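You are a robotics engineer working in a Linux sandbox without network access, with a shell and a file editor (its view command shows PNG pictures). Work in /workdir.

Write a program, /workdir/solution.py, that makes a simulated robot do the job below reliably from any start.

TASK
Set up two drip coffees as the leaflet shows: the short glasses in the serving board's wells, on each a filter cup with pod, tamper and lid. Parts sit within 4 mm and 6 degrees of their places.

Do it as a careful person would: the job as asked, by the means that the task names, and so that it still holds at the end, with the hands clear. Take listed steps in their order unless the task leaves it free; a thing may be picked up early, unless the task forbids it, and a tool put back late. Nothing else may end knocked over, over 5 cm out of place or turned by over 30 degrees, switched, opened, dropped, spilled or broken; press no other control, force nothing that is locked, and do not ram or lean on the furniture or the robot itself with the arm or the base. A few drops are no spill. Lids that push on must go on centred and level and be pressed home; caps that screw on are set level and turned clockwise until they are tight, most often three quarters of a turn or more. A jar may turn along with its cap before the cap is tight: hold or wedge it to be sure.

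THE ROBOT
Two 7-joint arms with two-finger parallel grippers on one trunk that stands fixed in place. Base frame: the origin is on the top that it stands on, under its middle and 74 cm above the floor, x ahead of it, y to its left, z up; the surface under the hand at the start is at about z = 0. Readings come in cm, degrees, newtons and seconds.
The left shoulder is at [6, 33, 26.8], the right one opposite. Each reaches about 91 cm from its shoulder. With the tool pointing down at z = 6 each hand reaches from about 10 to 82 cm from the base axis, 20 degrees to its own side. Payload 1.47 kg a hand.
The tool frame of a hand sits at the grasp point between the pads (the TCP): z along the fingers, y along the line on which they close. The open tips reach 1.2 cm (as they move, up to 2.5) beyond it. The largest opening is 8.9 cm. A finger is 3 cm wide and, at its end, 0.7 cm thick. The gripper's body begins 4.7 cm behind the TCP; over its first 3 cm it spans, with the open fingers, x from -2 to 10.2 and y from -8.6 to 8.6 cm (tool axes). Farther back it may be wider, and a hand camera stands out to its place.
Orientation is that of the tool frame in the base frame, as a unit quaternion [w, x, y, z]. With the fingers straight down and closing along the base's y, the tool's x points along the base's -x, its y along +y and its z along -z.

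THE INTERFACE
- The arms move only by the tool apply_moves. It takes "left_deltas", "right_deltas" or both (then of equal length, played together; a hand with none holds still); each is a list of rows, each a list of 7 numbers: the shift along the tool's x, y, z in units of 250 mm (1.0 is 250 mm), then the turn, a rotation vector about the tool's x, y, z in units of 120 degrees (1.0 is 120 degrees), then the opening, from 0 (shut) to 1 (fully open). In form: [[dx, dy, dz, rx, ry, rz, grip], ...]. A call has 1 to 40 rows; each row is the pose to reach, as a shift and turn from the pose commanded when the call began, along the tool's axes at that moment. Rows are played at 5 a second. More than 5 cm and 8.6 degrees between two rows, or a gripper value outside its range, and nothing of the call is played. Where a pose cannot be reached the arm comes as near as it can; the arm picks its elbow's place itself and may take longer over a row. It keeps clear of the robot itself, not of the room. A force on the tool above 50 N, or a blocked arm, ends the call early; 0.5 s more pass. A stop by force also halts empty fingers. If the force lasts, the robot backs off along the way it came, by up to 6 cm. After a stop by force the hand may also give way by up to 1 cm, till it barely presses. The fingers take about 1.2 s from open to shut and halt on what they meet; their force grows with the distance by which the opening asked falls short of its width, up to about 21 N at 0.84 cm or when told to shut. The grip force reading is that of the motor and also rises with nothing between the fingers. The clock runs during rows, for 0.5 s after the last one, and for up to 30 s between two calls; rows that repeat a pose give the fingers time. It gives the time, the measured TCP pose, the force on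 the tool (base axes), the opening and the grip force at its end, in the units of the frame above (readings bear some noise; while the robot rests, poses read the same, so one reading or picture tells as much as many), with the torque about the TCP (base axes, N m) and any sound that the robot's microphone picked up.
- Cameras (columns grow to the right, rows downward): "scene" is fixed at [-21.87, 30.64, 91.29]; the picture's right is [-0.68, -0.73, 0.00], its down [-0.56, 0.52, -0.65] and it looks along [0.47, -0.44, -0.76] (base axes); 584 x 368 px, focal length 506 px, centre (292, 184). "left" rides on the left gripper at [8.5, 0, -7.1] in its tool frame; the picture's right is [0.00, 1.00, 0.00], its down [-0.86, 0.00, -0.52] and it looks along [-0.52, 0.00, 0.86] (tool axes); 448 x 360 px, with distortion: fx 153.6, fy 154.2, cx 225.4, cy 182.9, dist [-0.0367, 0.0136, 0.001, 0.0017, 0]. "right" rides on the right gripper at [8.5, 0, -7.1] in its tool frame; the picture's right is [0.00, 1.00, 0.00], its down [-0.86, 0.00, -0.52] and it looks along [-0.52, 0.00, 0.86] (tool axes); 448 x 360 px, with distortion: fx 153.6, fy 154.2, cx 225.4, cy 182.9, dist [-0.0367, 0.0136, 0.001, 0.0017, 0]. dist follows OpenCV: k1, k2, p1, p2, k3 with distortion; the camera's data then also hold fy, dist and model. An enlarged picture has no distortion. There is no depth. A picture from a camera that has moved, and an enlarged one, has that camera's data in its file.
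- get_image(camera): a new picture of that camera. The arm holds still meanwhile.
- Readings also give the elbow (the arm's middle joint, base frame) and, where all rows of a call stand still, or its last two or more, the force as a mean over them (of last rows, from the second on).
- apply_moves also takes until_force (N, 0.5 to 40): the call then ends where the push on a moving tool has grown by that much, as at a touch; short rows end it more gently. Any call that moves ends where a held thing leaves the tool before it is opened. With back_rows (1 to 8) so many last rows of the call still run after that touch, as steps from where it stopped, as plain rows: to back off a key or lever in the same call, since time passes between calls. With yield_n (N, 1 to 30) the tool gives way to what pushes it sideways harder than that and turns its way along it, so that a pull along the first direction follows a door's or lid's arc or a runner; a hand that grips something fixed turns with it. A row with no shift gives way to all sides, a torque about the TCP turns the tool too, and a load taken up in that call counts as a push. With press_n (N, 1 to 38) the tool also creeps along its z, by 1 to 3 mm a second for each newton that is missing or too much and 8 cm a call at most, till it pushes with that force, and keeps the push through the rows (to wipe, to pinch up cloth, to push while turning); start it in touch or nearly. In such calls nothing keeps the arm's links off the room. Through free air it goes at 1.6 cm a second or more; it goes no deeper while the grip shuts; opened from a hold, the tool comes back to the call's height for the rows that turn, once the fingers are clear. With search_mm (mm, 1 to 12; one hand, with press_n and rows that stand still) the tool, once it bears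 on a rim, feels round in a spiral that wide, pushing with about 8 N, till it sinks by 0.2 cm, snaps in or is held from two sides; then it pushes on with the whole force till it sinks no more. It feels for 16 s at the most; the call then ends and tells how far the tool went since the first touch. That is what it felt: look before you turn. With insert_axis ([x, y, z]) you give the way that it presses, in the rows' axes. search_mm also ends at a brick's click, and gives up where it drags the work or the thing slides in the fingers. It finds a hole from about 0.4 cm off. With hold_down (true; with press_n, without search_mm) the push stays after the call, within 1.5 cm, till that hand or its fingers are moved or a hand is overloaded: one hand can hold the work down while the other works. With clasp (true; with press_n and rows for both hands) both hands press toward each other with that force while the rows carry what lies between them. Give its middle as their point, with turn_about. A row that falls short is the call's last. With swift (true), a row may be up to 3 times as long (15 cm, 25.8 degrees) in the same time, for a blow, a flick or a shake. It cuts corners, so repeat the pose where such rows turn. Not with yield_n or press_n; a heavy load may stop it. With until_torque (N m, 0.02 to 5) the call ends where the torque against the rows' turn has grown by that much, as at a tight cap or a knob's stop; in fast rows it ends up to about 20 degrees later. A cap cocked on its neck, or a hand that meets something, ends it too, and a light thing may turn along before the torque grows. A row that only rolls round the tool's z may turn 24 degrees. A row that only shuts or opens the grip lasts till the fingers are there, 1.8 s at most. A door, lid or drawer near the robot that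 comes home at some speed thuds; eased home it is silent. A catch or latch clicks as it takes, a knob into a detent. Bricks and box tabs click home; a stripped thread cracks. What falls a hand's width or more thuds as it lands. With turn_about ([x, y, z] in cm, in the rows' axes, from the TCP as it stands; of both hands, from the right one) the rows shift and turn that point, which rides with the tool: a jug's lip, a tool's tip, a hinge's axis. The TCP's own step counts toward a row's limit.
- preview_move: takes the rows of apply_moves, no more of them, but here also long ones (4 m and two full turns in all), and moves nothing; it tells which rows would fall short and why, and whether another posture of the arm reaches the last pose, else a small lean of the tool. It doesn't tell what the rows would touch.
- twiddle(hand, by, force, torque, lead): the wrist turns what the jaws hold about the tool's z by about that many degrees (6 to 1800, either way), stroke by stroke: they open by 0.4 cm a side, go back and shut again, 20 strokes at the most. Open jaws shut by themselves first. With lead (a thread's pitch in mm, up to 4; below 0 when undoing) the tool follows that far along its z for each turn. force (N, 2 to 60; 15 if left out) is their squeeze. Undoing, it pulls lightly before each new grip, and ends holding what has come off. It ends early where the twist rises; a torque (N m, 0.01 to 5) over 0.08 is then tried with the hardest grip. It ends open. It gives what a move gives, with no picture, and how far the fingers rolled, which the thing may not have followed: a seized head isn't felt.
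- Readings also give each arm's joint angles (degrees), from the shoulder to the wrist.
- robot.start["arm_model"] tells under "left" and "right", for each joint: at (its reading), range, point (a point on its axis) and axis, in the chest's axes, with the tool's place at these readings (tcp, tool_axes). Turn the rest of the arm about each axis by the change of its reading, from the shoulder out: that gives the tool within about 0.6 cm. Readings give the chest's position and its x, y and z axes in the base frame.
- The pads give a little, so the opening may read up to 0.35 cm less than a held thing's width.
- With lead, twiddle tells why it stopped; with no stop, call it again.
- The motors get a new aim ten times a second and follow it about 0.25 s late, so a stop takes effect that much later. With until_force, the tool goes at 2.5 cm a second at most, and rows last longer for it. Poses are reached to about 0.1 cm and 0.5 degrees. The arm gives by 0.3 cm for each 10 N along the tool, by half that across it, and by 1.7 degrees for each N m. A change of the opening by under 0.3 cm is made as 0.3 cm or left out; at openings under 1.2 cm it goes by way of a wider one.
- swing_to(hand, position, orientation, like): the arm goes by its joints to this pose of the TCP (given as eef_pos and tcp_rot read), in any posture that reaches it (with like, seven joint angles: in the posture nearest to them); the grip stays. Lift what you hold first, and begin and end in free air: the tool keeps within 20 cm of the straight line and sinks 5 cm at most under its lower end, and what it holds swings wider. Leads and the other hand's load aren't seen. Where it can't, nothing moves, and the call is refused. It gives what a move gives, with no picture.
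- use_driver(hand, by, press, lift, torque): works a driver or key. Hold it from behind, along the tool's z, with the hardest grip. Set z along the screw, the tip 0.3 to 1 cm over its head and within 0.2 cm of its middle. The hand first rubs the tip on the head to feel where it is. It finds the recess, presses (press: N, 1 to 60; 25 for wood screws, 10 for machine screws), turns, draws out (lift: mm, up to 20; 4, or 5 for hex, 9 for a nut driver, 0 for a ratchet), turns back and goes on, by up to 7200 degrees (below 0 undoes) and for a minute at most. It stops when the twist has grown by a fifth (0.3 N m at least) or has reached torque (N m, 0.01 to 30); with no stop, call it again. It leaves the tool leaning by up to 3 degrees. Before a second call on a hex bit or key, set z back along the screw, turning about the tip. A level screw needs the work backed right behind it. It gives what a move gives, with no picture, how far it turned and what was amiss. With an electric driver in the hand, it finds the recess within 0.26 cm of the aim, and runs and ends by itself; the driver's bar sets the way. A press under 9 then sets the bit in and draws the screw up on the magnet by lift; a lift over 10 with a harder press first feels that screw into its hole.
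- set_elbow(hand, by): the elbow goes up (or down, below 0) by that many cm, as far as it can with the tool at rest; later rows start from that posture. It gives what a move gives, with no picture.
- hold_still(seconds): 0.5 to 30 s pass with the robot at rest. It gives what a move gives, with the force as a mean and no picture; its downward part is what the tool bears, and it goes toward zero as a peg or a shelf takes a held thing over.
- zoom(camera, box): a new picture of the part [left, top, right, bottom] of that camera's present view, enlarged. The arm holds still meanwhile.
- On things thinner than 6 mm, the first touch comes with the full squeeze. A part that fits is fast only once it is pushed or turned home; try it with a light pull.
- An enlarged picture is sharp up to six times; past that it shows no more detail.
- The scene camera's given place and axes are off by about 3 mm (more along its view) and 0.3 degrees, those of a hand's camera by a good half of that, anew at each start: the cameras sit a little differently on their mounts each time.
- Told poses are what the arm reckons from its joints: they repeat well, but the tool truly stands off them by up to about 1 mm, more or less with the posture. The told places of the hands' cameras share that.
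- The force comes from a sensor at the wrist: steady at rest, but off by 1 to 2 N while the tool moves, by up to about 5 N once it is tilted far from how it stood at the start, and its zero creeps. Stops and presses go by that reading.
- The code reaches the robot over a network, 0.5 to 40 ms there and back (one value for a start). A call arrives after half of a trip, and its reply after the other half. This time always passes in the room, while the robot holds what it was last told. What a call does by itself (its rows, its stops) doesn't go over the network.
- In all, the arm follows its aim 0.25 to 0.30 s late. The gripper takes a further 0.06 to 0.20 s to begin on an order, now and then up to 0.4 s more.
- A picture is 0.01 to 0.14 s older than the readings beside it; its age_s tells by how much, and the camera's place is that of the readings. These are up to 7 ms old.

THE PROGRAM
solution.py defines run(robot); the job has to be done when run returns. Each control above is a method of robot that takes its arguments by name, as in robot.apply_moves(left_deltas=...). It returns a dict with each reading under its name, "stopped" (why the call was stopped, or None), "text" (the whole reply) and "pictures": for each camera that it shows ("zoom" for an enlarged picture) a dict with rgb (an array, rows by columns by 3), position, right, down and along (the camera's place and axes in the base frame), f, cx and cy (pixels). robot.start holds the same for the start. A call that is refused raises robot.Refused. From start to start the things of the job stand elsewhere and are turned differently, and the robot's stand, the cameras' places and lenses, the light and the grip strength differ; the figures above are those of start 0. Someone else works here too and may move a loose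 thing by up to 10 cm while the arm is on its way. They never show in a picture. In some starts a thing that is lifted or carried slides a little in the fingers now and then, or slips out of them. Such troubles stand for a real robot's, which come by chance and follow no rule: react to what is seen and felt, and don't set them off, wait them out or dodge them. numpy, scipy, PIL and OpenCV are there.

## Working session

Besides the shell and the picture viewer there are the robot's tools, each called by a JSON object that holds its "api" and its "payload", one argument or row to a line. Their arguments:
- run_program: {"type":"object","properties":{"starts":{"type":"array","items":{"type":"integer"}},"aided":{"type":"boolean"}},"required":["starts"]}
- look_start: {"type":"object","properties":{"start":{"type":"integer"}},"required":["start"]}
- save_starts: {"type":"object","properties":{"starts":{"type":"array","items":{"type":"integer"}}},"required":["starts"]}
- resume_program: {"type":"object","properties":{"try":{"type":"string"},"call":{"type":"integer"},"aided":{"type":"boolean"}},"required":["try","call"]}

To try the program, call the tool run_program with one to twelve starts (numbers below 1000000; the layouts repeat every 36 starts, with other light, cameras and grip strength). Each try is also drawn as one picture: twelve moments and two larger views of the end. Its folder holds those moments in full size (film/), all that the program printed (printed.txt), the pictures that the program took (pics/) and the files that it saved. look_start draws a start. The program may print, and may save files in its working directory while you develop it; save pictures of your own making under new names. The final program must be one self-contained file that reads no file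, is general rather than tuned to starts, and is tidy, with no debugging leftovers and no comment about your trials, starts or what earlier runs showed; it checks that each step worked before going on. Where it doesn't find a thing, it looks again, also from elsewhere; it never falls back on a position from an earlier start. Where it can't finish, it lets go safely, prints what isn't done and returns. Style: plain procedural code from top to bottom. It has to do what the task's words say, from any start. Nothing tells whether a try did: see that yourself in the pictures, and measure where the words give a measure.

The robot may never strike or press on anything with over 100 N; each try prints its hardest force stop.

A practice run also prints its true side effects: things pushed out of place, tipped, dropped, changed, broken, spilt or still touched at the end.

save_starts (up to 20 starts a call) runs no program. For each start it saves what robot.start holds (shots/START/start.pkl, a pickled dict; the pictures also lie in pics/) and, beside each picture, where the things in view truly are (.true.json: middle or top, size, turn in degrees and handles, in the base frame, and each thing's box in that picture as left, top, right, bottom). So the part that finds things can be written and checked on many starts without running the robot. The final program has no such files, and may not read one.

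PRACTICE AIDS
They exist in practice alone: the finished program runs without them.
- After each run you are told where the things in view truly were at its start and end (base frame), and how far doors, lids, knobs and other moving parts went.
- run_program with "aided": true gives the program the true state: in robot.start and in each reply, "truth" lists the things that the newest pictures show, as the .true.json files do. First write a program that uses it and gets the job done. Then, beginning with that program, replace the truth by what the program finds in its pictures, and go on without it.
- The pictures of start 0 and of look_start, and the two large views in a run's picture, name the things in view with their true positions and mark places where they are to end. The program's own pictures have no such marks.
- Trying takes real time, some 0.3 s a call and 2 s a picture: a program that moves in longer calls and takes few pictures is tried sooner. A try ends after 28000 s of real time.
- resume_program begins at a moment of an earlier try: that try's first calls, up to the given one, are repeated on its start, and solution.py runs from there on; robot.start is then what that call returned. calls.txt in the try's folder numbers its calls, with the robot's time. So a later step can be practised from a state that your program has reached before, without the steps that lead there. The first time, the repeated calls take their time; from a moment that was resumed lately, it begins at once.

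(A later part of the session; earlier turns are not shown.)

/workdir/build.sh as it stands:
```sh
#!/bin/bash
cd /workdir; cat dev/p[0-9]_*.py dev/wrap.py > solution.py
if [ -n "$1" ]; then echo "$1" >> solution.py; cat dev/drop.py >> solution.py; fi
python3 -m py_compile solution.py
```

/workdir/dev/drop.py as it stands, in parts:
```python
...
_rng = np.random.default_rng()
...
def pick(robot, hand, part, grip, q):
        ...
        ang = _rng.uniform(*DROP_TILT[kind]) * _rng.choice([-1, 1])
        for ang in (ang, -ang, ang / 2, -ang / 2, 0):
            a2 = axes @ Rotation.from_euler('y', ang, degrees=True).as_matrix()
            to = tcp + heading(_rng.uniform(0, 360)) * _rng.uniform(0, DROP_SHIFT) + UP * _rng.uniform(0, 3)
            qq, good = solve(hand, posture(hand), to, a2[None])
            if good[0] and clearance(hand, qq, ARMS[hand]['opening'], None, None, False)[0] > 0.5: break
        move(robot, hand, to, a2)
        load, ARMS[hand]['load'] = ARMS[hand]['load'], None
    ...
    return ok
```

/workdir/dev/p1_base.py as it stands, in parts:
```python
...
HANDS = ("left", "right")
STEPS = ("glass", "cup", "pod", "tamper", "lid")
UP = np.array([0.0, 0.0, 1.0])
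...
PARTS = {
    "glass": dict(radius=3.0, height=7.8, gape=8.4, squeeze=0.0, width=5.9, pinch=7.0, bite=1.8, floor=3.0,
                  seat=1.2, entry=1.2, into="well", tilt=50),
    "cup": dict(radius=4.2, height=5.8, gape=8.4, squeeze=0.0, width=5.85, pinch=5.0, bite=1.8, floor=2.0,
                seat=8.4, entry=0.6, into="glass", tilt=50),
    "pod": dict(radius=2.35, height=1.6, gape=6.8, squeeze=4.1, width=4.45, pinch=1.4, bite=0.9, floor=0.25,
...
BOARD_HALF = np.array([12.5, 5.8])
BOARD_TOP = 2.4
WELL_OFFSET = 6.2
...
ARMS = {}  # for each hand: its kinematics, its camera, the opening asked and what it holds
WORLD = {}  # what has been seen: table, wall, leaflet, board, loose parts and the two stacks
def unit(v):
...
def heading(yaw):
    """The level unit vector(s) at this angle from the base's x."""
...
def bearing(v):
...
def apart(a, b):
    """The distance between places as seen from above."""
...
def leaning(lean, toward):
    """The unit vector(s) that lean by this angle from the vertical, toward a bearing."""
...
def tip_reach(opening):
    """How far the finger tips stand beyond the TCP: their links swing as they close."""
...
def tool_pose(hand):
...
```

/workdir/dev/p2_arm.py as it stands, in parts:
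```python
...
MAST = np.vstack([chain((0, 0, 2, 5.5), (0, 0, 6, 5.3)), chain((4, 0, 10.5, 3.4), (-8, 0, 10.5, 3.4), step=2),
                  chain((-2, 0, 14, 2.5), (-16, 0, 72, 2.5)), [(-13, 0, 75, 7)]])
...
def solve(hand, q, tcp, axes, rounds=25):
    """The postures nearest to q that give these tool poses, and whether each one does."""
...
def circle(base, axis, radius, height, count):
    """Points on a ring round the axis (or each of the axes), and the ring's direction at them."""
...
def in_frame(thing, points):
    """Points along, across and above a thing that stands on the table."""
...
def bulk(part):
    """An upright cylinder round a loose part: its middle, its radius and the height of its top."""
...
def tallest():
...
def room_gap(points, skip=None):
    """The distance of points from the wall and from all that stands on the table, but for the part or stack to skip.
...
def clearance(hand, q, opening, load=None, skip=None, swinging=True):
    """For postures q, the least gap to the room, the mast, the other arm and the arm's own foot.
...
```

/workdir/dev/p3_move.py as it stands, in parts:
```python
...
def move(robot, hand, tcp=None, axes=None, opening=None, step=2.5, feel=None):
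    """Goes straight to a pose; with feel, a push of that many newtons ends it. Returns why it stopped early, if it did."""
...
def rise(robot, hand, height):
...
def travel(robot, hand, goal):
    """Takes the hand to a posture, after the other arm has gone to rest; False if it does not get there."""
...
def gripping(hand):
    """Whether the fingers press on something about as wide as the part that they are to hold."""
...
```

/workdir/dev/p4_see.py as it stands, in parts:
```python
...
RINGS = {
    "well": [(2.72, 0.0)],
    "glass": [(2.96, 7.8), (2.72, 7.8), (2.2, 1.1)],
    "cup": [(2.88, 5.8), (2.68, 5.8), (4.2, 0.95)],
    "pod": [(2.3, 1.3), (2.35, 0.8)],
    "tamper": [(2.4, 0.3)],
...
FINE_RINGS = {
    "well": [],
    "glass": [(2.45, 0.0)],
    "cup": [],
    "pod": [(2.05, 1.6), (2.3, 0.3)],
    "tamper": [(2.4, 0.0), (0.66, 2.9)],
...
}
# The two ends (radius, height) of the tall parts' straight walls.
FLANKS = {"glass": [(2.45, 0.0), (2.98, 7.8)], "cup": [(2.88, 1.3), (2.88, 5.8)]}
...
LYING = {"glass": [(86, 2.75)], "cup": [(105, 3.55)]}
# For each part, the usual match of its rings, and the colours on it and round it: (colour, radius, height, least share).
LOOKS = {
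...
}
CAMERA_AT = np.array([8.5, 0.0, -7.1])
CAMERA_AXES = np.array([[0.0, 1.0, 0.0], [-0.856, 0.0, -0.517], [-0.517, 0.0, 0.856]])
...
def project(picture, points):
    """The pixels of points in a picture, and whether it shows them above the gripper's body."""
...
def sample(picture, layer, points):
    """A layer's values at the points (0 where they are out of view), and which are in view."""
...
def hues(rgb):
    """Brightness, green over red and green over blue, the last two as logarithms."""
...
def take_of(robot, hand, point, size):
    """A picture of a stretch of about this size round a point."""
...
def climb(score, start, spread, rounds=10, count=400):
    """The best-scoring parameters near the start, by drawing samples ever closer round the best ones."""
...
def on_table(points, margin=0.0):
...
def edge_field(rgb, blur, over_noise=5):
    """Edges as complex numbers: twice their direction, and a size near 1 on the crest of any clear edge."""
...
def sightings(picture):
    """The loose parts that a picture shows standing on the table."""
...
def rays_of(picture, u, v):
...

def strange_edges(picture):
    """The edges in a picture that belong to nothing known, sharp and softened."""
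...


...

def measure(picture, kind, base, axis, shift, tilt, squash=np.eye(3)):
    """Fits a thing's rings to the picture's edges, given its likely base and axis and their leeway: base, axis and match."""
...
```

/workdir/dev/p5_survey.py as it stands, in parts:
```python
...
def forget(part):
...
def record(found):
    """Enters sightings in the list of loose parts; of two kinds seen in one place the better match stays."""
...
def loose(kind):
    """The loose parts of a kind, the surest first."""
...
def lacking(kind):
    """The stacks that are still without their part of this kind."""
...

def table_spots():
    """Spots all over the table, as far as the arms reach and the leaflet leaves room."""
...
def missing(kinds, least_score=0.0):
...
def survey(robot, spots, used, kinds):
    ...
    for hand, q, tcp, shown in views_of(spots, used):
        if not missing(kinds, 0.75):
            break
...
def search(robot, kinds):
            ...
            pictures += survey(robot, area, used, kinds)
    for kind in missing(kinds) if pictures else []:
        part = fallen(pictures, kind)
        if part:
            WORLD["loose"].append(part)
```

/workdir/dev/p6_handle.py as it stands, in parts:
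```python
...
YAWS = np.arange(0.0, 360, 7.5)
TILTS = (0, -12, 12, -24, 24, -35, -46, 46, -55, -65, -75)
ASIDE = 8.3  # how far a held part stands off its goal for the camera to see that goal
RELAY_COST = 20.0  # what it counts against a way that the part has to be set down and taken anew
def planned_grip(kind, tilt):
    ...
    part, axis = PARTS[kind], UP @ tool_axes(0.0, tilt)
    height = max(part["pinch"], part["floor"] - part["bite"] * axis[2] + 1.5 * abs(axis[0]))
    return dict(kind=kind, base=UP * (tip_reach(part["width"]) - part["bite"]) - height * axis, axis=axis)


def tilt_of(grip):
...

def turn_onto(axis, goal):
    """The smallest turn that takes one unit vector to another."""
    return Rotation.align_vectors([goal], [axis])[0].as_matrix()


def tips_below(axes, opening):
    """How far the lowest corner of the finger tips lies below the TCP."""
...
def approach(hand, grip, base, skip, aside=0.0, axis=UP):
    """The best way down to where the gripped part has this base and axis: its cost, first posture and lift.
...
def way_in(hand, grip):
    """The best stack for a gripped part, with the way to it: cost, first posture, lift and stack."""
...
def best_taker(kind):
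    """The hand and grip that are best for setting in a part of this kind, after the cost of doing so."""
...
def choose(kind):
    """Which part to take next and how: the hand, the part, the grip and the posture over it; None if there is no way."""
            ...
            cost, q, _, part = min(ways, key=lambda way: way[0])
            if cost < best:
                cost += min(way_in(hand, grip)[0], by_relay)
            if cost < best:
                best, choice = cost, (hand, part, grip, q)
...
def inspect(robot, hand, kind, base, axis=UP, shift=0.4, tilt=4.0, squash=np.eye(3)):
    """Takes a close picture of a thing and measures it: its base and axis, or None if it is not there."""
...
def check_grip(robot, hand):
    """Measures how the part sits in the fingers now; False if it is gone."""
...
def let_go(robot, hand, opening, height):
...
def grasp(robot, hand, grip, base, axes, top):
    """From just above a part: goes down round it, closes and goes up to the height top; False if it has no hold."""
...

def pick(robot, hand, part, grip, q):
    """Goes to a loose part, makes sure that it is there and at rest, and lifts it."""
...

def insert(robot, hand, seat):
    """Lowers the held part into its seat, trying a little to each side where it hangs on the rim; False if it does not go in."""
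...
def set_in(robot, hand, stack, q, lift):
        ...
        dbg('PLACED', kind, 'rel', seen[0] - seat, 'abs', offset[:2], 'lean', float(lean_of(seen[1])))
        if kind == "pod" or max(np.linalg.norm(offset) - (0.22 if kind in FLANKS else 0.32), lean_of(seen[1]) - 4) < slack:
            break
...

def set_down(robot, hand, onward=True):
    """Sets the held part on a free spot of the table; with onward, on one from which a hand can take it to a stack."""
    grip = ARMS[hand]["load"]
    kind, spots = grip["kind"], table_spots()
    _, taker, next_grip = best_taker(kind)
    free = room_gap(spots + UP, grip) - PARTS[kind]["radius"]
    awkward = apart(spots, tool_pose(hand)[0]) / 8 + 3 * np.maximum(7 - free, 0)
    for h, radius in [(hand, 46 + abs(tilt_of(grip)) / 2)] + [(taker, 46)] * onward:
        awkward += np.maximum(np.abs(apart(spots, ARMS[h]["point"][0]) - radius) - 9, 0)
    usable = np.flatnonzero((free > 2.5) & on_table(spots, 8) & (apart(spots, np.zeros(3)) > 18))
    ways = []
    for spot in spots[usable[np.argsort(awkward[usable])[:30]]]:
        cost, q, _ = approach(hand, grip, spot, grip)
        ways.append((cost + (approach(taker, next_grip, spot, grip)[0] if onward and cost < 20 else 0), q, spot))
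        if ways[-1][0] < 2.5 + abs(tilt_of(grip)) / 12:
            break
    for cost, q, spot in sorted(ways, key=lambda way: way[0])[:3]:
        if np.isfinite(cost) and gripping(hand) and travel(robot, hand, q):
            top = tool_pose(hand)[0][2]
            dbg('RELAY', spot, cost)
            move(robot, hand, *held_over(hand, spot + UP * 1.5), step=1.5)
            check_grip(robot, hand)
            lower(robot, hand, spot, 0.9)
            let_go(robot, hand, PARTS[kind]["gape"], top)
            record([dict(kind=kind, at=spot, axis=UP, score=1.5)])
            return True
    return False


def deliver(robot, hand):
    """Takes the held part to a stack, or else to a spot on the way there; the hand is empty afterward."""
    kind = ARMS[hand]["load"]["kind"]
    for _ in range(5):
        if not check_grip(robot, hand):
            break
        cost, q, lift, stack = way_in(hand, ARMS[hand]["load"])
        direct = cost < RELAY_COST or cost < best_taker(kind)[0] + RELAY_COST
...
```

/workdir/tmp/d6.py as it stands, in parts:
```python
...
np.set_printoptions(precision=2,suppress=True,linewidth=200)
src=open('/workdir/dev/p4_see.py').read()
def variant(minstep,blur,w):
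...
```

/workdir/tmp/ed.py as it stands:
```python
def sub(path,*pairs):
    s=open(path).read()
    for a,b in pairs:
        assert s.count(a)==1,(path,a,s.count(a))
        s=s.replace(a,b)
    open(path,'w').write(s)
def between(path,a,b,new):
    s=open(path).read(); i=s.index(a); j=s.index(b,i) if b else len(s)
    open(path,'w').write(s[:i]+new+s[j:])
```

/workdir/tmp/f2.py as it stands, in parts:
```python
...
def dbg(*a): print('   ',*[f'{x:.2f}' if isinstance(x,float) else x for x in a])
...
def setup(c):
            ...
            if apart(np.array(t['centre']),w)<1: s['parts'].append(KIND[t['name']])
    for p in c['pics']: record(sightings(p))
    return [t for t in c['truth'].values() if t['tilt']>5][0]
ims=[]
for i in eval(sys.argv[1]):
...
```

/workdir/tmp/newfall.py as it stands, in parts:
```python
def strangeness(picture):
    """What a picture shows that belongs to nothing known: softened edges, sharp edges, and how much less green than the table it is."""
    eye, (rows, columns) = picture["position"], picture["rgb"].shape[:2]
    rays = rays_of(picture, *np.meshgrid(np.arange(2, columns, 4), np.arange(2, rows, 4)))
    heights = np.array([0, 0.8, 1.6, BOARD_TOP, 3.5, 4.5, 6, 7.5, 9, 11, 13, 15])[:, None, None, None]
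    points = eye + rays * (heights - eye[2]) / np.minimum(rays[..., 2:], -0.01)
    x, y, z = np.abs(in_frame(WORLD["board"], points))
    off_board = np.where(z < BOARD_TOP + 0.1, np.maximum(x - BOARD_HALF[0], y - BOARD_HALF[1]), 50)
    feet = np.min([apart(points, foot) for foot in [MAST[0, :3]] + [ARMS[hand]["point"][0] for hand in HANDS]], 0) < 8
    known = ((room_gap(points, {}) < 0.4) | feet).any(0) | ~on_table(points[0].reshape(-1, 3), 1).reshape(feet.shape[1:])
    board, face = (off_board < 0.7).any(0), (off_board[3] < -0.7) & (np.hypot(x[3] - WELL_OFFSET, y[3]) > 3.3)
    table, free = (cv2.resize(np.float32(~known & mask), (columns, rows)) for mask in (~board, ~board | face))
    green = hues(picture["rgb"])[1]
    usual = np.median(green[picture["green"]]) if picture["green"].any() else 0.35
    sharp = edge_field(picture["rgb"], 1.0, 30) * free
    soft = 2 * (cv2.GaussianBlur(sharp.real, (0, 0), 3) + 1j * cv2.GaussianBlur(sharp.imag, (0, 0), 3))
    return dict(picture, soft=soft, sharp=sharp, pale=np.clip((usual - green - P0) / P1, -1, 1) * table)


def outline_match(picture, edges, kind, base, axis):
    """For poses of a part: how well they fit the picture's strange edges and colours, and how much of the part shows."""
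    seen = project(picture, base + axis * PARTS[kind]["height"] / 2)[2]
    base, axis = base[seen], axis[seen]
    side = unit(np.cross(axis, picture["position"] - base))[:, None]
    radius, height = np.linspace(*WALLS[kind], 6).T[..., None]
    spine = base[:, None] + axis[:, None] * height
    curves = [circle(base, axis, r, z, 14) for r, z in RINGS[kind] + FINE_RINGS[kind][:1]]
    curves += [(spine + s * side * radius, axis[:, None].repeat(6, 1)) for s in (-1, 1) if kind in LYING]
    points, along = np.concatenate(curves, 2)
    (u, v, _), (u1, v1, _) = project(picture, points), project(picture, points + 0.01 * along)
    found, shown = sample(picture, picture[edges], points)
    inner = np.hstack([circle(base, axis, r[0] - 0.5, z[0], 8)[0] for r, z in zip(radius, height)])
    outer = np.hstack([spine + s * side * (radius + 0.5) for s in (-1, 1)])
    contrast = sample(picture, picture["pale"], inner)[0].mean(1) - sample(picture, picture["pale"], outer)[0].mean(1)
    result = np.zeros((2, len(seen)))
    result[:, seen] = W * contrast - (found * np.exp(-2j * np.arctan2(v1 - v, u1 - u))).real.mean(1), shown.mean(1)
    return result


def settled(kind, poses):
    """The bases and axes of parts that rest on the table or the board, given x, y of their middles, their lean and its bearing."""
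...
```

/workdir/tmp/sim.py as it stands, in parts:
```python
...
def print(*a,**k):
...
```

View /workdir/tmp/m.png

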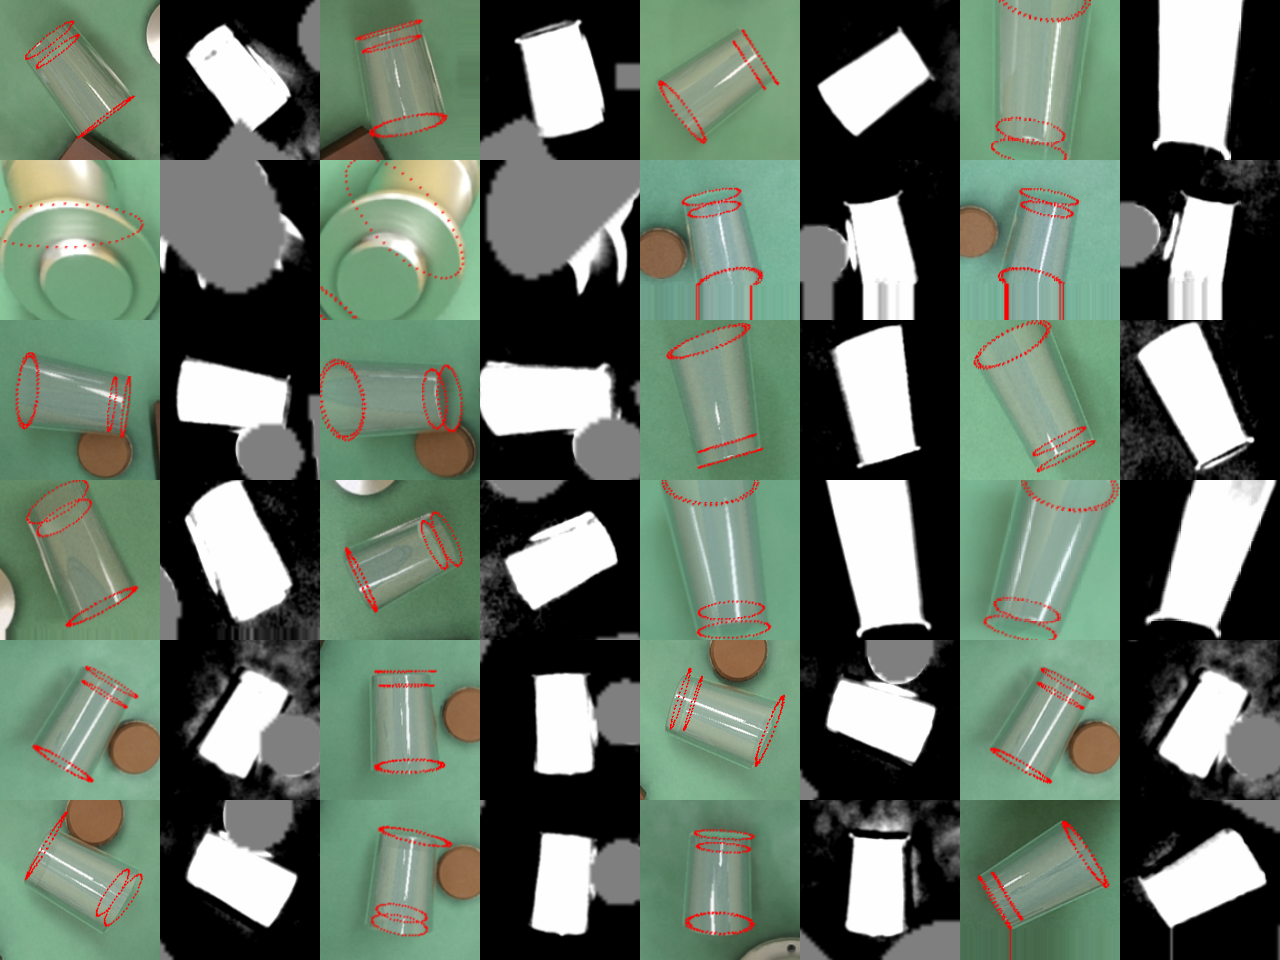

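```bash
cd /workdir && cat > tmp/e1.py <<'EOF'
exec(open('/workdir/tmp/ed.py').read())
between('dev/p4_see.py','# The two ends (radius, height)','# For each part, the usual match','''# The two ends (radius, height) of the wall that shows against the table; of a glass, that is the inner one.
WALLS = {
    "glass": [(2.2, 0.4), (2.72, 7.5)],
    "cup": [(2.88, 1.5), (2.88, 5.6)],
    "pod": [(2.35, 0.6), (2.35, 1.0)],
    "tamper": [(2.4, 0.0), (2.4, 0.3)],
    "lid": [(3.1, 0.7), (3.1, 0.9)],
}
LYING = {"glass": 86, "cup": 104}  # the lean of a tall part that lies on its side
''')
between('dev/p4_see.py','def strange_edges(picture):','def measure(','''def strangeness(picture):
    """Adds to a picture what belongs to nothing known: its edges, sharp and softened, and where it is paler than the table."""
    eye, (rows, columns) = picture["position"], picture["rgb"].shape[:2]
    rays = rays_of(picture, *np.meshgrid(np.arange(2, columns, 4), np.arange(2, rows, 4)))
    heights = np.array([0, 0.8, 1.6, BOARD_TOP, 3.5, 4.5, 6, 7.5, 9, 11, 13, 15])[:, None, None, None]
    points = eye + rays * (heights - eye[2]) / np.minimum(rays[..., 2:], -0.01)
    x, y, z = np.abs(in_frame(WORLD["board"], points))
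    off_board = np.where(z < BOARD_TOP + 0.1, np.maximum(x - BOARD_HALF[0], y - BOARD_HALF[1]), 50)
    board, face = (off_board < 0.7).any(0), (off_board[3] < -0.7) & (np.hypot(x[3] - WELL_OFFSET, y[3]) > 3.3)
    feet = np.min([apart(points, foot) for foot in [MAST[0, :3]] + [ARMS[hand]["point"][0] for hand in HANDS]], 0) < 8
    known = ((room_gap(points, {}) < 0.4) | feet).any(0) | ~on_table(points[0].reshape(-1, 3), 1).reshape(board.shape)
    table, free = (cv2.resize(np.float32(~known & mask), (columns, rows)) for mask in (~board, ~board | face))
    light, green, _ = hues(picture["rgb"])
    usual_light, usual_green = (np.median(layer[picture["green"]]) if picture["green"].any() else 0 for layer in (light, green))
    sharp = edge_field(picture["rgb"], 1.0, 30) * free
    soft = 2 * (cv2.GaussianBlur(sharp.real, (0, 0), 3) + 1j * cv2.GaussianBlur(sharp.imag, (0, 0), 3))
    pale = np.clip((usual_green - green - 0.08) / 0.05, -1, 1) * table * (light > 0.55 * usual_light)
    return dict(picture, soft=soft, sharp=sharp, pale=pale)


def outline_match(picture, edges, kind, base, axis):
    """For poses of a part: how well they fit a picture's strange edges and pale patches, and how much of the part shows."""
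    seen = project(picture, base + axis * PARTS[kind]["height"] / 2)[2]
    base, axis = base[seen], axis[seen]
    side = unit(np.cross(axis, picture["position"] - base))[:, None]
    radius, height = np.linspace(*WALLS[kind], 6).T[..., None]

    def flanks(margin):
        return np.hstack([base[:, None] + axis[:, None] * height + s * side * (radius + margin) for s in (-1, 1)])

    curves = [circle(base, axis, r, z, 14) for r, z in RINGS[kind] + FINE_RINGS[kind][:1]]
    points, along = np.concatenate(curves + [(flanks(0), axis[:, None].repeat(12, 1))] * (kind in LYING), 2)
    (u, v, _), (u1, v1, _) = project(picture, points), project(picture, points + 0.01 * along)
    found, shown = sample(picture, picture[edges], points)
    inner = np.hstack([circle(base, axis, r - 0.4, z, 4)[0] for r, z in zip(radius, height)] + [flanks(-0.15), flanks(-0.4)])
    outer = np.hstack([flanks(0.15), flanks(0.5)])
    contrast = sample(picture, picture["pale"], inner)[0].mean(1) - sample(picture, picture["pale"], outer)[0].mean(1)
    result = np.zeros((2, len(seen)))
    result[:, seen] = 0.3 * contrast - (found * np.exp(-2j * np.arctan2(v1 - v, u1 - u))).real.mean(1), shown.mean(1)
    return result


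def settled(kind, poses):
    """The bases and axes of parts that rest on the table or the board, given x and y of their middles, their lean and its bearing."""
    axis = leaning(poses[:, 2], poses[:, 3])
    base = poses[:, :3] * [1, 1, 0] - axis * PARTS[kind]["height"] / 2
    rims = np.hstack([circle(base, axis, r, z, 24)[0] for r, z in RINGS[kind] + FINE_RINGS[kind] + [(2.0, 0.0)]])
    x, y, z = in_frame(WORLD["board"], rims)
    ground = BOARD_TOP * (np.abs(x) < BOARD_HALF[0]) * (np.abs(y) < BOARD_HALF[1])
    return base + UP * (ground - z).max(1)[:, None], axis


def fallen(pictures, kind):
    """The part of this kind, however it lies or leans, that best explains what is strange in the pictures; else None."""
    pictures = [strangeness(picture) for picture in pictures]

    def score(poses, edges):
        rests = settled(kind, poses)
        match, shown = sum(outline_match(picture, edges, kind, *rests) for picture in pictures)
        propped = np.minimum(np.abs(poses[:, 2]), np.abs(poses[:, 2] - LYING.get(kind, 0)))
        return match / (shown + 0.3) * (1 - 0.02 * np.minimum(propped, 10))

    spots = np.stack(np.meshgrid(np.arange(-10, 110, 0.6), np.arange(-85, 85, 0.6), [2.0]), -1).reshape(-1, 3)
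    odd = [cv2.GaussianBlur(np.abs(p["soft"]) + np.maximum(p["pale"], 0), (0, 0), 1.5 * p["f"] / p["position"][2]) for p in pictures]
    busy, shown = sum(np.array(sample(picture, layer, spots)) for picture, layer in zip(pictures, odd))
    spots = spots[np.argsort(-busy / (shown + 0.5))[:400], :2]
    pictures = [p for p in pictures if project(p, np.pad(spots, ((0, 0), (0, 1))))[2].any()]
    rests = [(lean, 360 * k / count) for lean, count in ((0, 1), (18, 6), (36, 10), (LYING.get(kind, 54), 30)) for k in range(count)]
    poses = np.array([(*spot, *rest) for spot in spots for rest in rests])
    rough, fits = np.concatenate([score(batch, "soft") for batch in np.array_split(poses, 10)]), []
    for _ in range(8):
        pose = poses[rough.argmax()]
        rough[(apart(poses[:, :2], pose[:2]) < 2) & (leaning(*poses[:, 2:].T) @ leaning(*pose[2:]) > 0.9)] = -1
        for edges, spread in (("soft", (0.4, 0.4, 4, 10)), ("sharp", (0.2, 0.2, 2, 4))):
            pose, value = climb(lambda tries: score(tries, edges), pose, spread, 6, 120)
        fits.append((value, pose))
    dbg('FALLEN', kind, len(pictures), *[x for f in sorted(fits, key=lambda f: -f[0])[:4] for x in (float(f[0]), f[1].round(1))])
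    value, pose = max(fits, key=lambda fit: fit[0])
    (base,), (axis,) = settled(kind, pose[None])
    return dict(kind=kind, at=base, axis=axis, score=value) if value > 0.2 else None


''')
sub('dev/p5_survey.py',('''    for kind in missing(kinds) if pictures else []:
        part''','''    for kind in missing(kinds) if pictures else []:
        WORLD["loose"] = [part for other in STEPS for part in loose(other)[:len(lacking(other))]]
        part'''))
sub('dev/p6_handle.py',('if kind in FLANKS else','if kind in ("glass", "cup") else'))
sub('tmp/f2.py',("    for p in c['pics']: record(sightings(p))\n","    for p in c['pics']: record(sightings(p))\n    WORLD['loose']=[part for other in STEPS for part in loose(other)[:len(lacking(other))]]\n"))
EOF
python3 tmp/e1.py && python3 tmp/f2.py '[0,1,2,3,4,5,6,7,8,9,10,11,12,13,14,15]' x
```

```text
0 runs/014_start46 [36.3, 8.4, 2.8] 86 8
    FALLEN glass 25 0.55 [ 36.5   8.5  84.9 268.4] 0.54 [ 36.5   8.5  85.  268.6] 0.38 [36.3  8.5 92.  87.6] 0.34 [ 35.7  10.8  23.6 211.5]
    err [ 0.2  0.1 -0. ] time 16.3
1 runs/016_start36 [23.3, 16.1, 2.8] 86 9
    FALLEN glass 36 0.54 [23.1 16.4 84.7 63.5] 0.44 [ 23.2  16.7  86.2 244. ] 0.43 [23.7 17.6 92.9 66.2] 0.41 [ 23.6  17.1  81.2 252. ]
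    err [-0.2  0.3 -0. ] time 13.5
2 runs/016_start36 [48.9, -49.7, 3.6] 104 7
    FALLEN cup 21 0.44 [ 49.5 -49.9   0.    8.4] 0.43 [ 48.9 -49.6 103.  331.3] 0.41 [ 49.5 -49.4 104.2 326.5] 0.39 [ 49.  -49.7  31.5 334. ]
    err [ 0.6 -0.2 -0.7] time 13.4
3 runs/016_start37 [25.3, -33.6, 2.8] 86 9
    FALLEN glass 15 0.49 [ 25.3 -33.6  86.  179.3] 0.42 [ 24.7 -33.6  85.5   9.5] 0.37 [ 23.2 -33.8  85.3  10.8] 0.33 [ 25.7 -33.   36.2 144.5]
    err [ 0.   0.  -0.1] time 8.6
4 runs/016_start39 [45.5, -14.2, 2.7] 86 9
    FALLEN glass 18 0.51 [ 45.6 -14.1  85.6  22.7] 0.43 [ 46.  -13.9  85.9 197.3] 0.40 [ 46.  -14.4  14.6 294.4] 0.40 [ 46.  -14.4  14.9 289.7]
    err [0.1 0.1 0. ] time 8.4
5 runs/016_start40 [78.5, 40.7, 2.8] 86 9
    FALLEN glass 25 0.64 [78.4 40.6 86.1 25.1] 0.54 [ 78.9  40.8  86.3 213.8] 0.54 [ 78.9  40.8  86.3 213.6] 0.48 [79.8 41.4 86.2 25.2]
    err [-0.1 -0.1 -0.1] time 11.3
6 runs/016_start41 [35.8, 21.4, 2.8] 86 9
    FALLEN glass 19 0.50 [ 36.   21.3  85.9 186. ] 0.45 [35.8 21.4 86.6  8.1] 0.43 [ 37.1  21.7  86.2 186.9] 0.39 [36.5 21.5 86.2  7.8]
    err [ 0.2 -0.1 -0.1] time 11.2
7 runs/016_start42 [61.1, -55.7, 2.8] 86 9
    FALLEN glass 27 0.55 [ 61.  -55.9  85.5 336. ] 0.43 [ 60.9 -55.8  91.7 154.8] 0.34 [ 61.7 -56.2  48.6 155. ] 0.33 [ 59.6 -55.2   0.9  21.5]
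    err [-0.1 -0.2 -0.1] time 12.1
8 runs/016_start43 [24.9, -27.0, 2.8] 86 9
    FALLEN glass 16 0.39 [ 25.  -27.3  89.8 183.4] 0.33 [ 24.8 -27.4  88.5  -3.3] 0.32 [-7.2 22.9 42.7  6.5] 0.31 [ -6.2  23.2   0.1 -11.5]
    err [ 0.1 -0.3  0.1] time 6.6
9 runs/016_start43 [24.9, -27.0, 2.8] 86 8
    FALLEN glass 19 0.44 [ 24.6 -27.4  82.3 183.8] 0.37 [ 24.8 -27.5  90.   -1. ] 0.28 [ 24.3 -27.5  54.9  -5.2] 0.28 [ 25.5 -27.4  44.3 187.4]
    err [-0.3 -0.4  0.1] time 7.4
10 runs/016_start43 [24.9, -27.0, 2.8] 86 8
    FALLEN glass 22 0.45 [ 24.9 -27.3  86.1 182.1] 0.35 [ 24.7 -27.5  89.3  -6. ] 0.28 [ 22.8 -26.7  11.6  32.1] 0.27 [ 26.4 -27.1  15.1  24.3]
    err [ 0.  -0.3 -0.1] time 9.2
11 runs/016_start43 [24.9, -27.0, 2.8] 86 8
    FALLEN glass 14 0.45 [ 24.9 -27.3  85.7 182.4] 0.35 [ 24.8 -27.6  90.7  -3.4] 0.32 [-7.1 22.9 42.9  7.3] 0.31 [ -5.7  23.3  -0.1 -11.3]
    err [-0.  -0.3 -0.1] time 10.5
12 runs/016_start43 [24.7, -27.5, 2.8] 86 8
    FALLEN glass 15 0.44 [ 24.7 -27.6  86.4 171.6] 0.39 [ 24.5 -27.8  86.1 346.1] 0.36 [ 22.8 -27.2  -1.9  -9.6] 0.36 [ 22.8 -27.2  -1.7 -10.7]
    err [-0.  -0.1 -0.1] time 8.9
13 runs/016_start43 [24.7, -27.5, 2.8] 86 8
    FALLEN glass 16 0.44 [ 24.7 -27.7  86.  171.9] 0.38 [ 24.5 -27.8  85.9 348.3] 0.35 [ 22.8 -27.3  -1.3   1.8] 0.35 [ 22.8 -27.2  -1.   -8.1]
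    err [-0.  -0.2 -0.1] time 8.7
14 runs/016_start43 [24.4, -26.5, 2.8] 86 8
    FALLEN glass 15 0.47 [ 24.3 -26.7  86.  162.3] 0.42 [ 24.  -26.7  86.5 336.5] 0.38 [ 24.  -26.3  44.3 -15.8] 0.34 [ 22.5 -25.9  -0.1   5.4]
    err [-0.1 -0.2 -0.1] time 9.2
15 runs/016_start45 [7.0, -18.8, 2.8] 86 9
    FALLEN glass 29 0.58 [  6.8 -18.7  86.4 236. ] 0.51 [  7.  -18.7  90.9  56.5] 0.51 [  6.7 -18.8  86.1  55.8] 0.44 [  7.6 -17.7  86.5 236.5]
    err [-0.2  0.1 -0.1] time 11.4
```

```bash
cd /workdir && cat > tmp/e2.py <<'EOF'
exec(open('/workdir/tmp/ed.py').read())
sub('dev/p4_see.py',('''        propped = np.minimum(np.abs(poses[:, 2]), np.abs(poses[:, 2] - LYING.get(kind, 0)))
''','''        propped = np.abs(poses[:, 2] - LYING.get(kind, 0))
'''),('score=value) if value > 0.2 else None','score=DOUBTFUL) if value > 0.33 else None'),
('CAMERA_AT = ','DOUBTFUL = 0.75  # a part that matches by no more than this share of the usual may be something else, or may not stand\nCAMERA_AT = '))
sub('dev/p5_survey.py',('missing(kinds, 0.75)','missing(kinds, DOUBTFUL)'),
('''        WORLD["loose"] = [part for other in STEPS for part in loose(other)[:len(lacking(other))]]
        part = fallen(pictures, kind)
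        if part:
            WORLD["loose"].append(part)
''','''        record_fallen(pictures, kind)
'''),
('''def table_spots():''','''def record_fallen(pictures, kind):
    """Enters a part that has fallen over in the list of loose parts, if the pictures show one."""
    WORLD["loose"] = [part for other in STEPS for part in loose(other)[:len(lacking(other))]]
    part = fallen(pictures, kind)
    if part:
        WORLD["loose"].append(part)


def table_spots():'''))
sub('dev/p6_handle.py',
('''TILTS = (0, -12, 12, -24, 24, -35, -46, 46, -55, -65, -75)
''','''TILTS = (0, -12, 12, -24, 24, -35, -46, 46, -55, -65, -75, 65, -86, 86, -104, 104, -125, 125)
STANDING_TILTS = (-80, 50)  # held with a tilt beyond these, a part cannot be stood on the table
'''),
('''    height = max(part["pinch"], part["floor"] - part["bite"] * axis[2] + 1.5 * abs(axis[0]))
    return dict(kind=kind, base=UP * (tip_reach(part["width"]) - part["bite"]) - height * axis, axis=axis)
''','''    bite = part["bite"] if abs(tilt) < 70 else min(part["bite"], 0.9)
    height = max(part["pinch"], part["floor"] - bite * axis[2] + 1.5 * abs(axis[0]))
    return dict(kind=kind, base=UP * (tip_reach(part["width"]) - bite) - height * axis, axis=axis)
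'''),
('''def turn_onto(''','''def can_stand(grip):
    return STANDING_TILTS[0] < tilt_of(grip) < STANDING_TILTS[1]


def turn_onto('''),
('''            if cost < best:
                cost += min(way_in(hand, grip)[0], by_relay)
''','''            if cost < best:
                cost += min(way_in(hand, grip)[0], by_relay) + (0 if can_stand(grip) else 2 * RELAY_COST)
'''))
between('dev/p6_handle.py','def pick(','def insert(','''def pick(robot, hand, planned, grip, q):
    """Goes to a loose part, makes sure that it is there and at rest, and lifts it."""
    kind = planned["kind"]
    gape = PARTS[kind]["gape"]
    if ARMS[hand]["opening"] != gape:
        move(robot, hand, opening=gape)
    if not travel(robot, hand, q):
        return False
    forget(planned)
    WORLD["lost"], (tcp, axes) = planned["at"], tool_pose(hand)
    picture = take_of(robot, hand, bulk(planned)[0], 19)
    record(sightings(picture))
    if planned["score"] <= DOUBTFUL and missing([kind]):
        record_fallen([picture], kind)
    part = next((p for p in loose(kind) if apart(p["at"], planned["at"]) < 1.5 and p["axis"] @ planned["axis"] > 0.96), None)
    if not part:
        return False
    base, axes = part["at"], turn_onto(planned["axis"], part["axis"]) @ axes
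    low = base - axes @ grip["base"]
    if clearance(hand, solve(hand, q, low, axes[None])[0], gape, None, part, False) < 0.1:
        return False
    move(robot, hand, low * [1, 1, 0] + UP * (max(tallest(), bulk(part)[2]) + 1 + tips_below(axes, gape)), axes, step=1.5)
    forget(part)
    if part["axis"] is UP:
        seen = inspect(robot, hand, kind, base, tilt=2.0)
        if not seen or apart(seen[0], base) > 0.8:
            rise(robot, hand, tcp[2])
            return False
        base = seen[0] * [1, 1, 0]
    return grasp(robot, hand, grip, base, axes, tcp[2])


def held_over(hand, base, axis=UP):
    """The tool pose that gives the held part this base and axis."""
    grip, axes = ARMS[hand]["load"], tool_pose(hand)[1]
    axes = turn_onto(axes @ grip["axis"], axis) @ axes
    return base - axes @ grip["base"], axes


def lower(robot, hand, base, beyond, axis=UP):
    """Lowers the held part toward a place, and beyond it, until it bears; returns how far short of the place it stopped."""
    tcp, axes = held_over(hand, base, axis)
    move(robot, hand, tcp - UP * beyond, axes, step=0.1, feel=2.5)
    dbg('   lowered, short by', float(tool_pose(hand)[0][2] - tcp[2]), 'off', (tool_pose(hand)[0] - tcp)[:2])
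    return tool_pose(hand)[0][2] - tcp[2]


''')
between('dev/p6_handle.py','def set_down(','def deliver(','''def set_down(robot, hand, onward=True):
    """Sets the held part on a free spot of the table; with onward, on one from which a hand can take it to a stack.

    A part that cannot be stood up from this grip is laid there, where it is easier to get at.
    """
    grip, (tcp, axes) = ARMS[hand]["load"], tool_pose(hand)
    kind, spots, stands = grip["kind"], table_spots(), can_stand(grip)
    rest = np.array([[0, 0, 0 if stands else LYING.get(kind, 0), bearing(axes @ grip["axis"])]])
    _, taker, next_grip = best_taker(kind)
    free = room_gap(spots + UP, grip) - PARTS[kind]["radius"]
    awkward = apart(spots, tcp) / 8 + 3 * np.maximum(9 - free, 0)
    for h, radius in [(hand, 46 + abs(tilt_of(grip)) / 2 * stands)] + [(taker, 46)] * onward:
        awkward += np.maximum(np.abs(apart(spots, ARMS[h]["point"][0]) - radius) - 9, 0)
    usable = np.flatnonzero((free > 2.5) & on_table(spots, 8) & (apart(spots, np.zeros(3)) > 18))
    ways = []
    for spot in spots[usable[np.argsort(awkward[usable])[:30]]]:
        (base,), (axis,) = ([spot], [UP]) if stands else settled(kind, rest + [*spot, 0])
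        cost, q, _ = approach(hand, grip, base, grip, axis=axis)
        ways.append((cost + (approach(taker, next_grip, spot, grip)[0] if onward and cost < 20 else 0), q, base, axis))
        if ways[-1][0] < 2.5 + abs(tilt_of(grip)) / 12:
            break
    for cost, q, base, axis in sorted(ways, key=lambda way: way[0])[:3]:
        if np.isfinite(cost) and gripping(hand) and travel(robot, hand, q):
            top = tool_pose(hand)[0][2]
            dbg('RELAY', base, axis, cost)
            move(robot, hand, *held_over(hand, base + UP * 1.5, axis), step=1.5)
            check_grip(robot, hand)
            lower(robot, hand, base, 0.9, axis)
            let_go(robot, hand, PARTS[kind]["gape"], top)
            record([dict(kind=kind, at=base, axis=axis, score=1.5 if stands else DOUBTFUL)])
            return True
    return False


''')
sub('dev/p6_handle.py',('''    for _ in range(5):
        if not check_grip(robot, hand):
            break
''','''    for _ in range(5):
        if not (check_grip(robot, hand) or gripping(hand) and abs(tilt_of(ARMS[hand]["load"])) > PARTS[kind]["tilt"]):
            break
'''))
EOF
python3 tmp/e2.py && ./build.sh && cat > tmp/f3.py <<'EOF'
import sys; sys.argv=['x','[]','x']
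exec(open('/workdir/tmp/f2.py').read().split('ims=[]')[0])
for i in (0,1,2,3,4,5,6,7,8,15):
    c=CASES[i]; t=setup(c); kind=KIND[t['name']]
    for h in HANDS: ARMS[h]['rest']=np.array([-0.,-45,0,128,0,96,0])
    record_fallen(c['pics'],kind); f=WORLD['loose'][-1]
    WORLD['loose']=[p for p in WORLD['loose'] if p['kind']!=kind or p is f]
    t0=time.time(); ch=choose(kind); print(i,c['run'],time.time()-t0)
EOF
python3 tmp/f3.py
```

```text
    FALLEN glass 25 0.55 [ 36.5   8.5  84.9 268.4] 0.54 [ 36.5   8.5  85.  268.6] 0.38 [36.3  8.5 92.  87.6] 0.34 [ 35.7  10.8  23.6 211.5]
    choose glass 78.22 right [36.6 12.4  2.4] 104 [ 53.  25.   4. 105. -14.  67. -24.]
0 runs/014_start46 0.6459288597106934
    FALLEN glass 36 0.54 [23.1 16.4 84.7 63.5] 0.44 [ 23.2  16.7  86.2 244. ] 0.43 [23.7 17.6 92.9 66.2] 0.41 [ 23.6  17.1  81.2 252. ]
    choose glass 14.06 left [21.4 12.9  2.4] 46 [  34.  -24.  -30.  167.   29.   55. -128.]
1 runs/016_start36 1.1077697277069092
    FALLEN cup 21 0.43 [ 48.9 -49.6 103.  331.3] 0.41 [ 49.5 -49.4 104.2 326.5] 0.40 [ 49.2 -49.6   6.6 -24.2] 0.39 [ 49.  -49.7  31.5 334. ]
    choose cup 26.85 right [ 46.4 -48.3   4.3] -75 [-22.  34.  -1.  90.   2.  84.   6.]
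2 runs/016_start36 0.9752457141876221
    FALLEN glass 15 0.49 [ 25.3 -33.6  86.  179.3] 0.42 [ 24.7 -33.6  85.5   9.5] 0.37 [ 23.2 -33.8  85.3  10.8] 0.37 [ 25.7 -33.6  88.3   5.4]
    choose glass 75.64 right [ 29.2 -33.6   2.4] 104 [ -5. -36.  -4. 169.   3.  66.  -9.]
3 runs/016_start37 1.0638866424560547
    FALLEN glass 18 0.51 [ 45.6 -14.1  85.6  22.7] 0.43 [ 46.  -13.9  85.9 197.3] 0.40 [ 46.  -14.4  14.6 294.4] 0.40 [ 46.  -14.4  14.7 288.5]
    choose glass 33.17 right [ 42.1 -15.6   2.4] -75 [ 25.  17.  -0. 115.   0.  58.   2.]
4 runs/016_start39 1.0526649951934814
    FALLEN glass 25 0.64 [78.4 40.6 86.1 25.1] 0.54 [ 78.9  40.8  86.3 213.8] 0.54 [ 78.9  40.8  86.3 213.6] 0.48 [79.8 41.4 86.2 25.2]
    choose glass 70.89 left [74.8 39.   2.4] -104 [-6. 53. -1. 64. -4. 45. 22.]
5 runs/016_start40 0.7864410877227783
    FALLEN glass 19 0.50 [ 36.   21.3  85.9 186. ] 0.45 [35.8 21.4 86.6  8.1] 0.43 [ 37.1  21.7  86.2 186.9] 0.39 [36.5 21.5 86.2  7.8]
    choose glass 15.78 right [39.9 21.7  2.4] 46 [ 74.  27.  -3. 112. -64.  37. 121.]
6 runs/016_start41 1.0414609909057617
    FALLEN glass 27 0.55 [ 61.  -55.9  85.5 336. ] 0.43 [ 60.9 -55.8  91.7 154.8] 0.34 [ 61.7 -56.2  48.6 155. ] 0.30 [ 60.7 -55.8  16.5  -4.6]
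    choose glass 27.82 right [ 57.5 -54.3   2.4] -75 [-23.  49.  -0.  65.   2.  77.  -0.]
7 runs/016_start42 0.8916370868682861
    FALLEN glass 16 0.39 [ 25.  -27.3  89.8 183.4] 0.33 [ 24.8 -27.4  88.5  -3.3] 0.32 [-7.2 22.9 42.7  6.5] 0.30 [-8.5 23.2 85.6  5.3]
    choose glass 72.26 left [ 28.9 -27.1   2.9] 86 [76. 34.  0. 93. -4. 49. 82.]
8 runs/016_start43 1.126110315322876
    FALLEN glass 29 0.58 [  6.8 -18.7  86.4 236. ] 0.51 [  7.  -18.7  90.9  56.5] 0.51 [  6.7 -18.8  86.1  55.8] 0.44 [  7.6 -17.7  86.5 236.5]
    choose glass 78.87 right [  9.  -15.4   2.5] 125 [ 86. -23. -11. 164.   6.  76.  19.]
15 runs/016_start45 1.0878159999847412
```

```bash
cd /workdir && cat > tmp/e3.py <<'EOF'
exec(open('/workdir/tmp/ed.py').read())
sub('dev/p6_handle.py',('''        if not (check_grip(robot, hand) or gripping(hand) and abs(tilt_of(ARMS[hand]["load"])) > PARTS[kind]["tilt"]):
''','''        if not check_grip(robot, hand):
'''),('''    return Rotation.align_vectors([goal], [axis])[0].as_matrix()
''','''    k = np.cross(np.eye(3), np.cross(axis, goal))
    return np.eye(3) + k + k @ k / (1 + axis @ goal)
'''))
s=open('dev/drop.py').read()
s=s.replace('''            to = tcp + heading(_rng.uniform(0, 360)) * _rng.uniform(0, DROP_SHIFT) + UP * _rng.uniform(0, 3)
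''','''            to = tcp + heading(_rng.uniform(0, 360)) * _rng.uniform(0, DROP_SHIFT) + UP * _rng.uniform(0, 3)
            if kind not in LYING: to = tcp + unit((WORLD['board']['at'] - tcp) * [1, 1, 0] + _rng.normal(size=3) * [5, 5, 0]) * _rng.uniform(3, 14) + UP * _rng.uniform(2, 10)
''').replace('''            if good[0] and clearance(hand, qq, ARMS[hand]['opening'], None, None, False)[0] > 0.5: break
''','''            if good[0] and clearance(hand, qq, ARMS[hand]['opening'], ARMS[hand]['load'], None, False)[0] > 0.5: break
        else: to = tcp + UP * 3
''').replace("(ang, -ang, ang / 2, -ang / 2, 0)","(ang, -ang, ang, -ang, ang / 2, -ang / 2, 0)")
open('dev/drop.py','w').write(s)
EOF
python3 tmp/e3.py; ./build.sh "DROPS=['glass','cup','pod','tamper','lid']; DROP_SHIFT=6; DROP_TILT=dict(glass=(15,45),cup=(20,55),pod=(0,45),tamper=(0,45),lid=(0,45))"; cat > tmp/ev.sh <<'EOF'
#!/bin/bash
# short event list of runs
for r in "$@"; do echo "== $r"; grep -v '^    #' $r/dev.log | grep 'DROP\|TRUTH scene\|FALLEN\|RELAY\|END\|EXC\|NOROUTE\|choose.* inf\|BOARD\|REFUSED' | cut -c1-${W:-150}; done
EOF
chmod +x tmp/ev.sh
```

```text
(no output)
```

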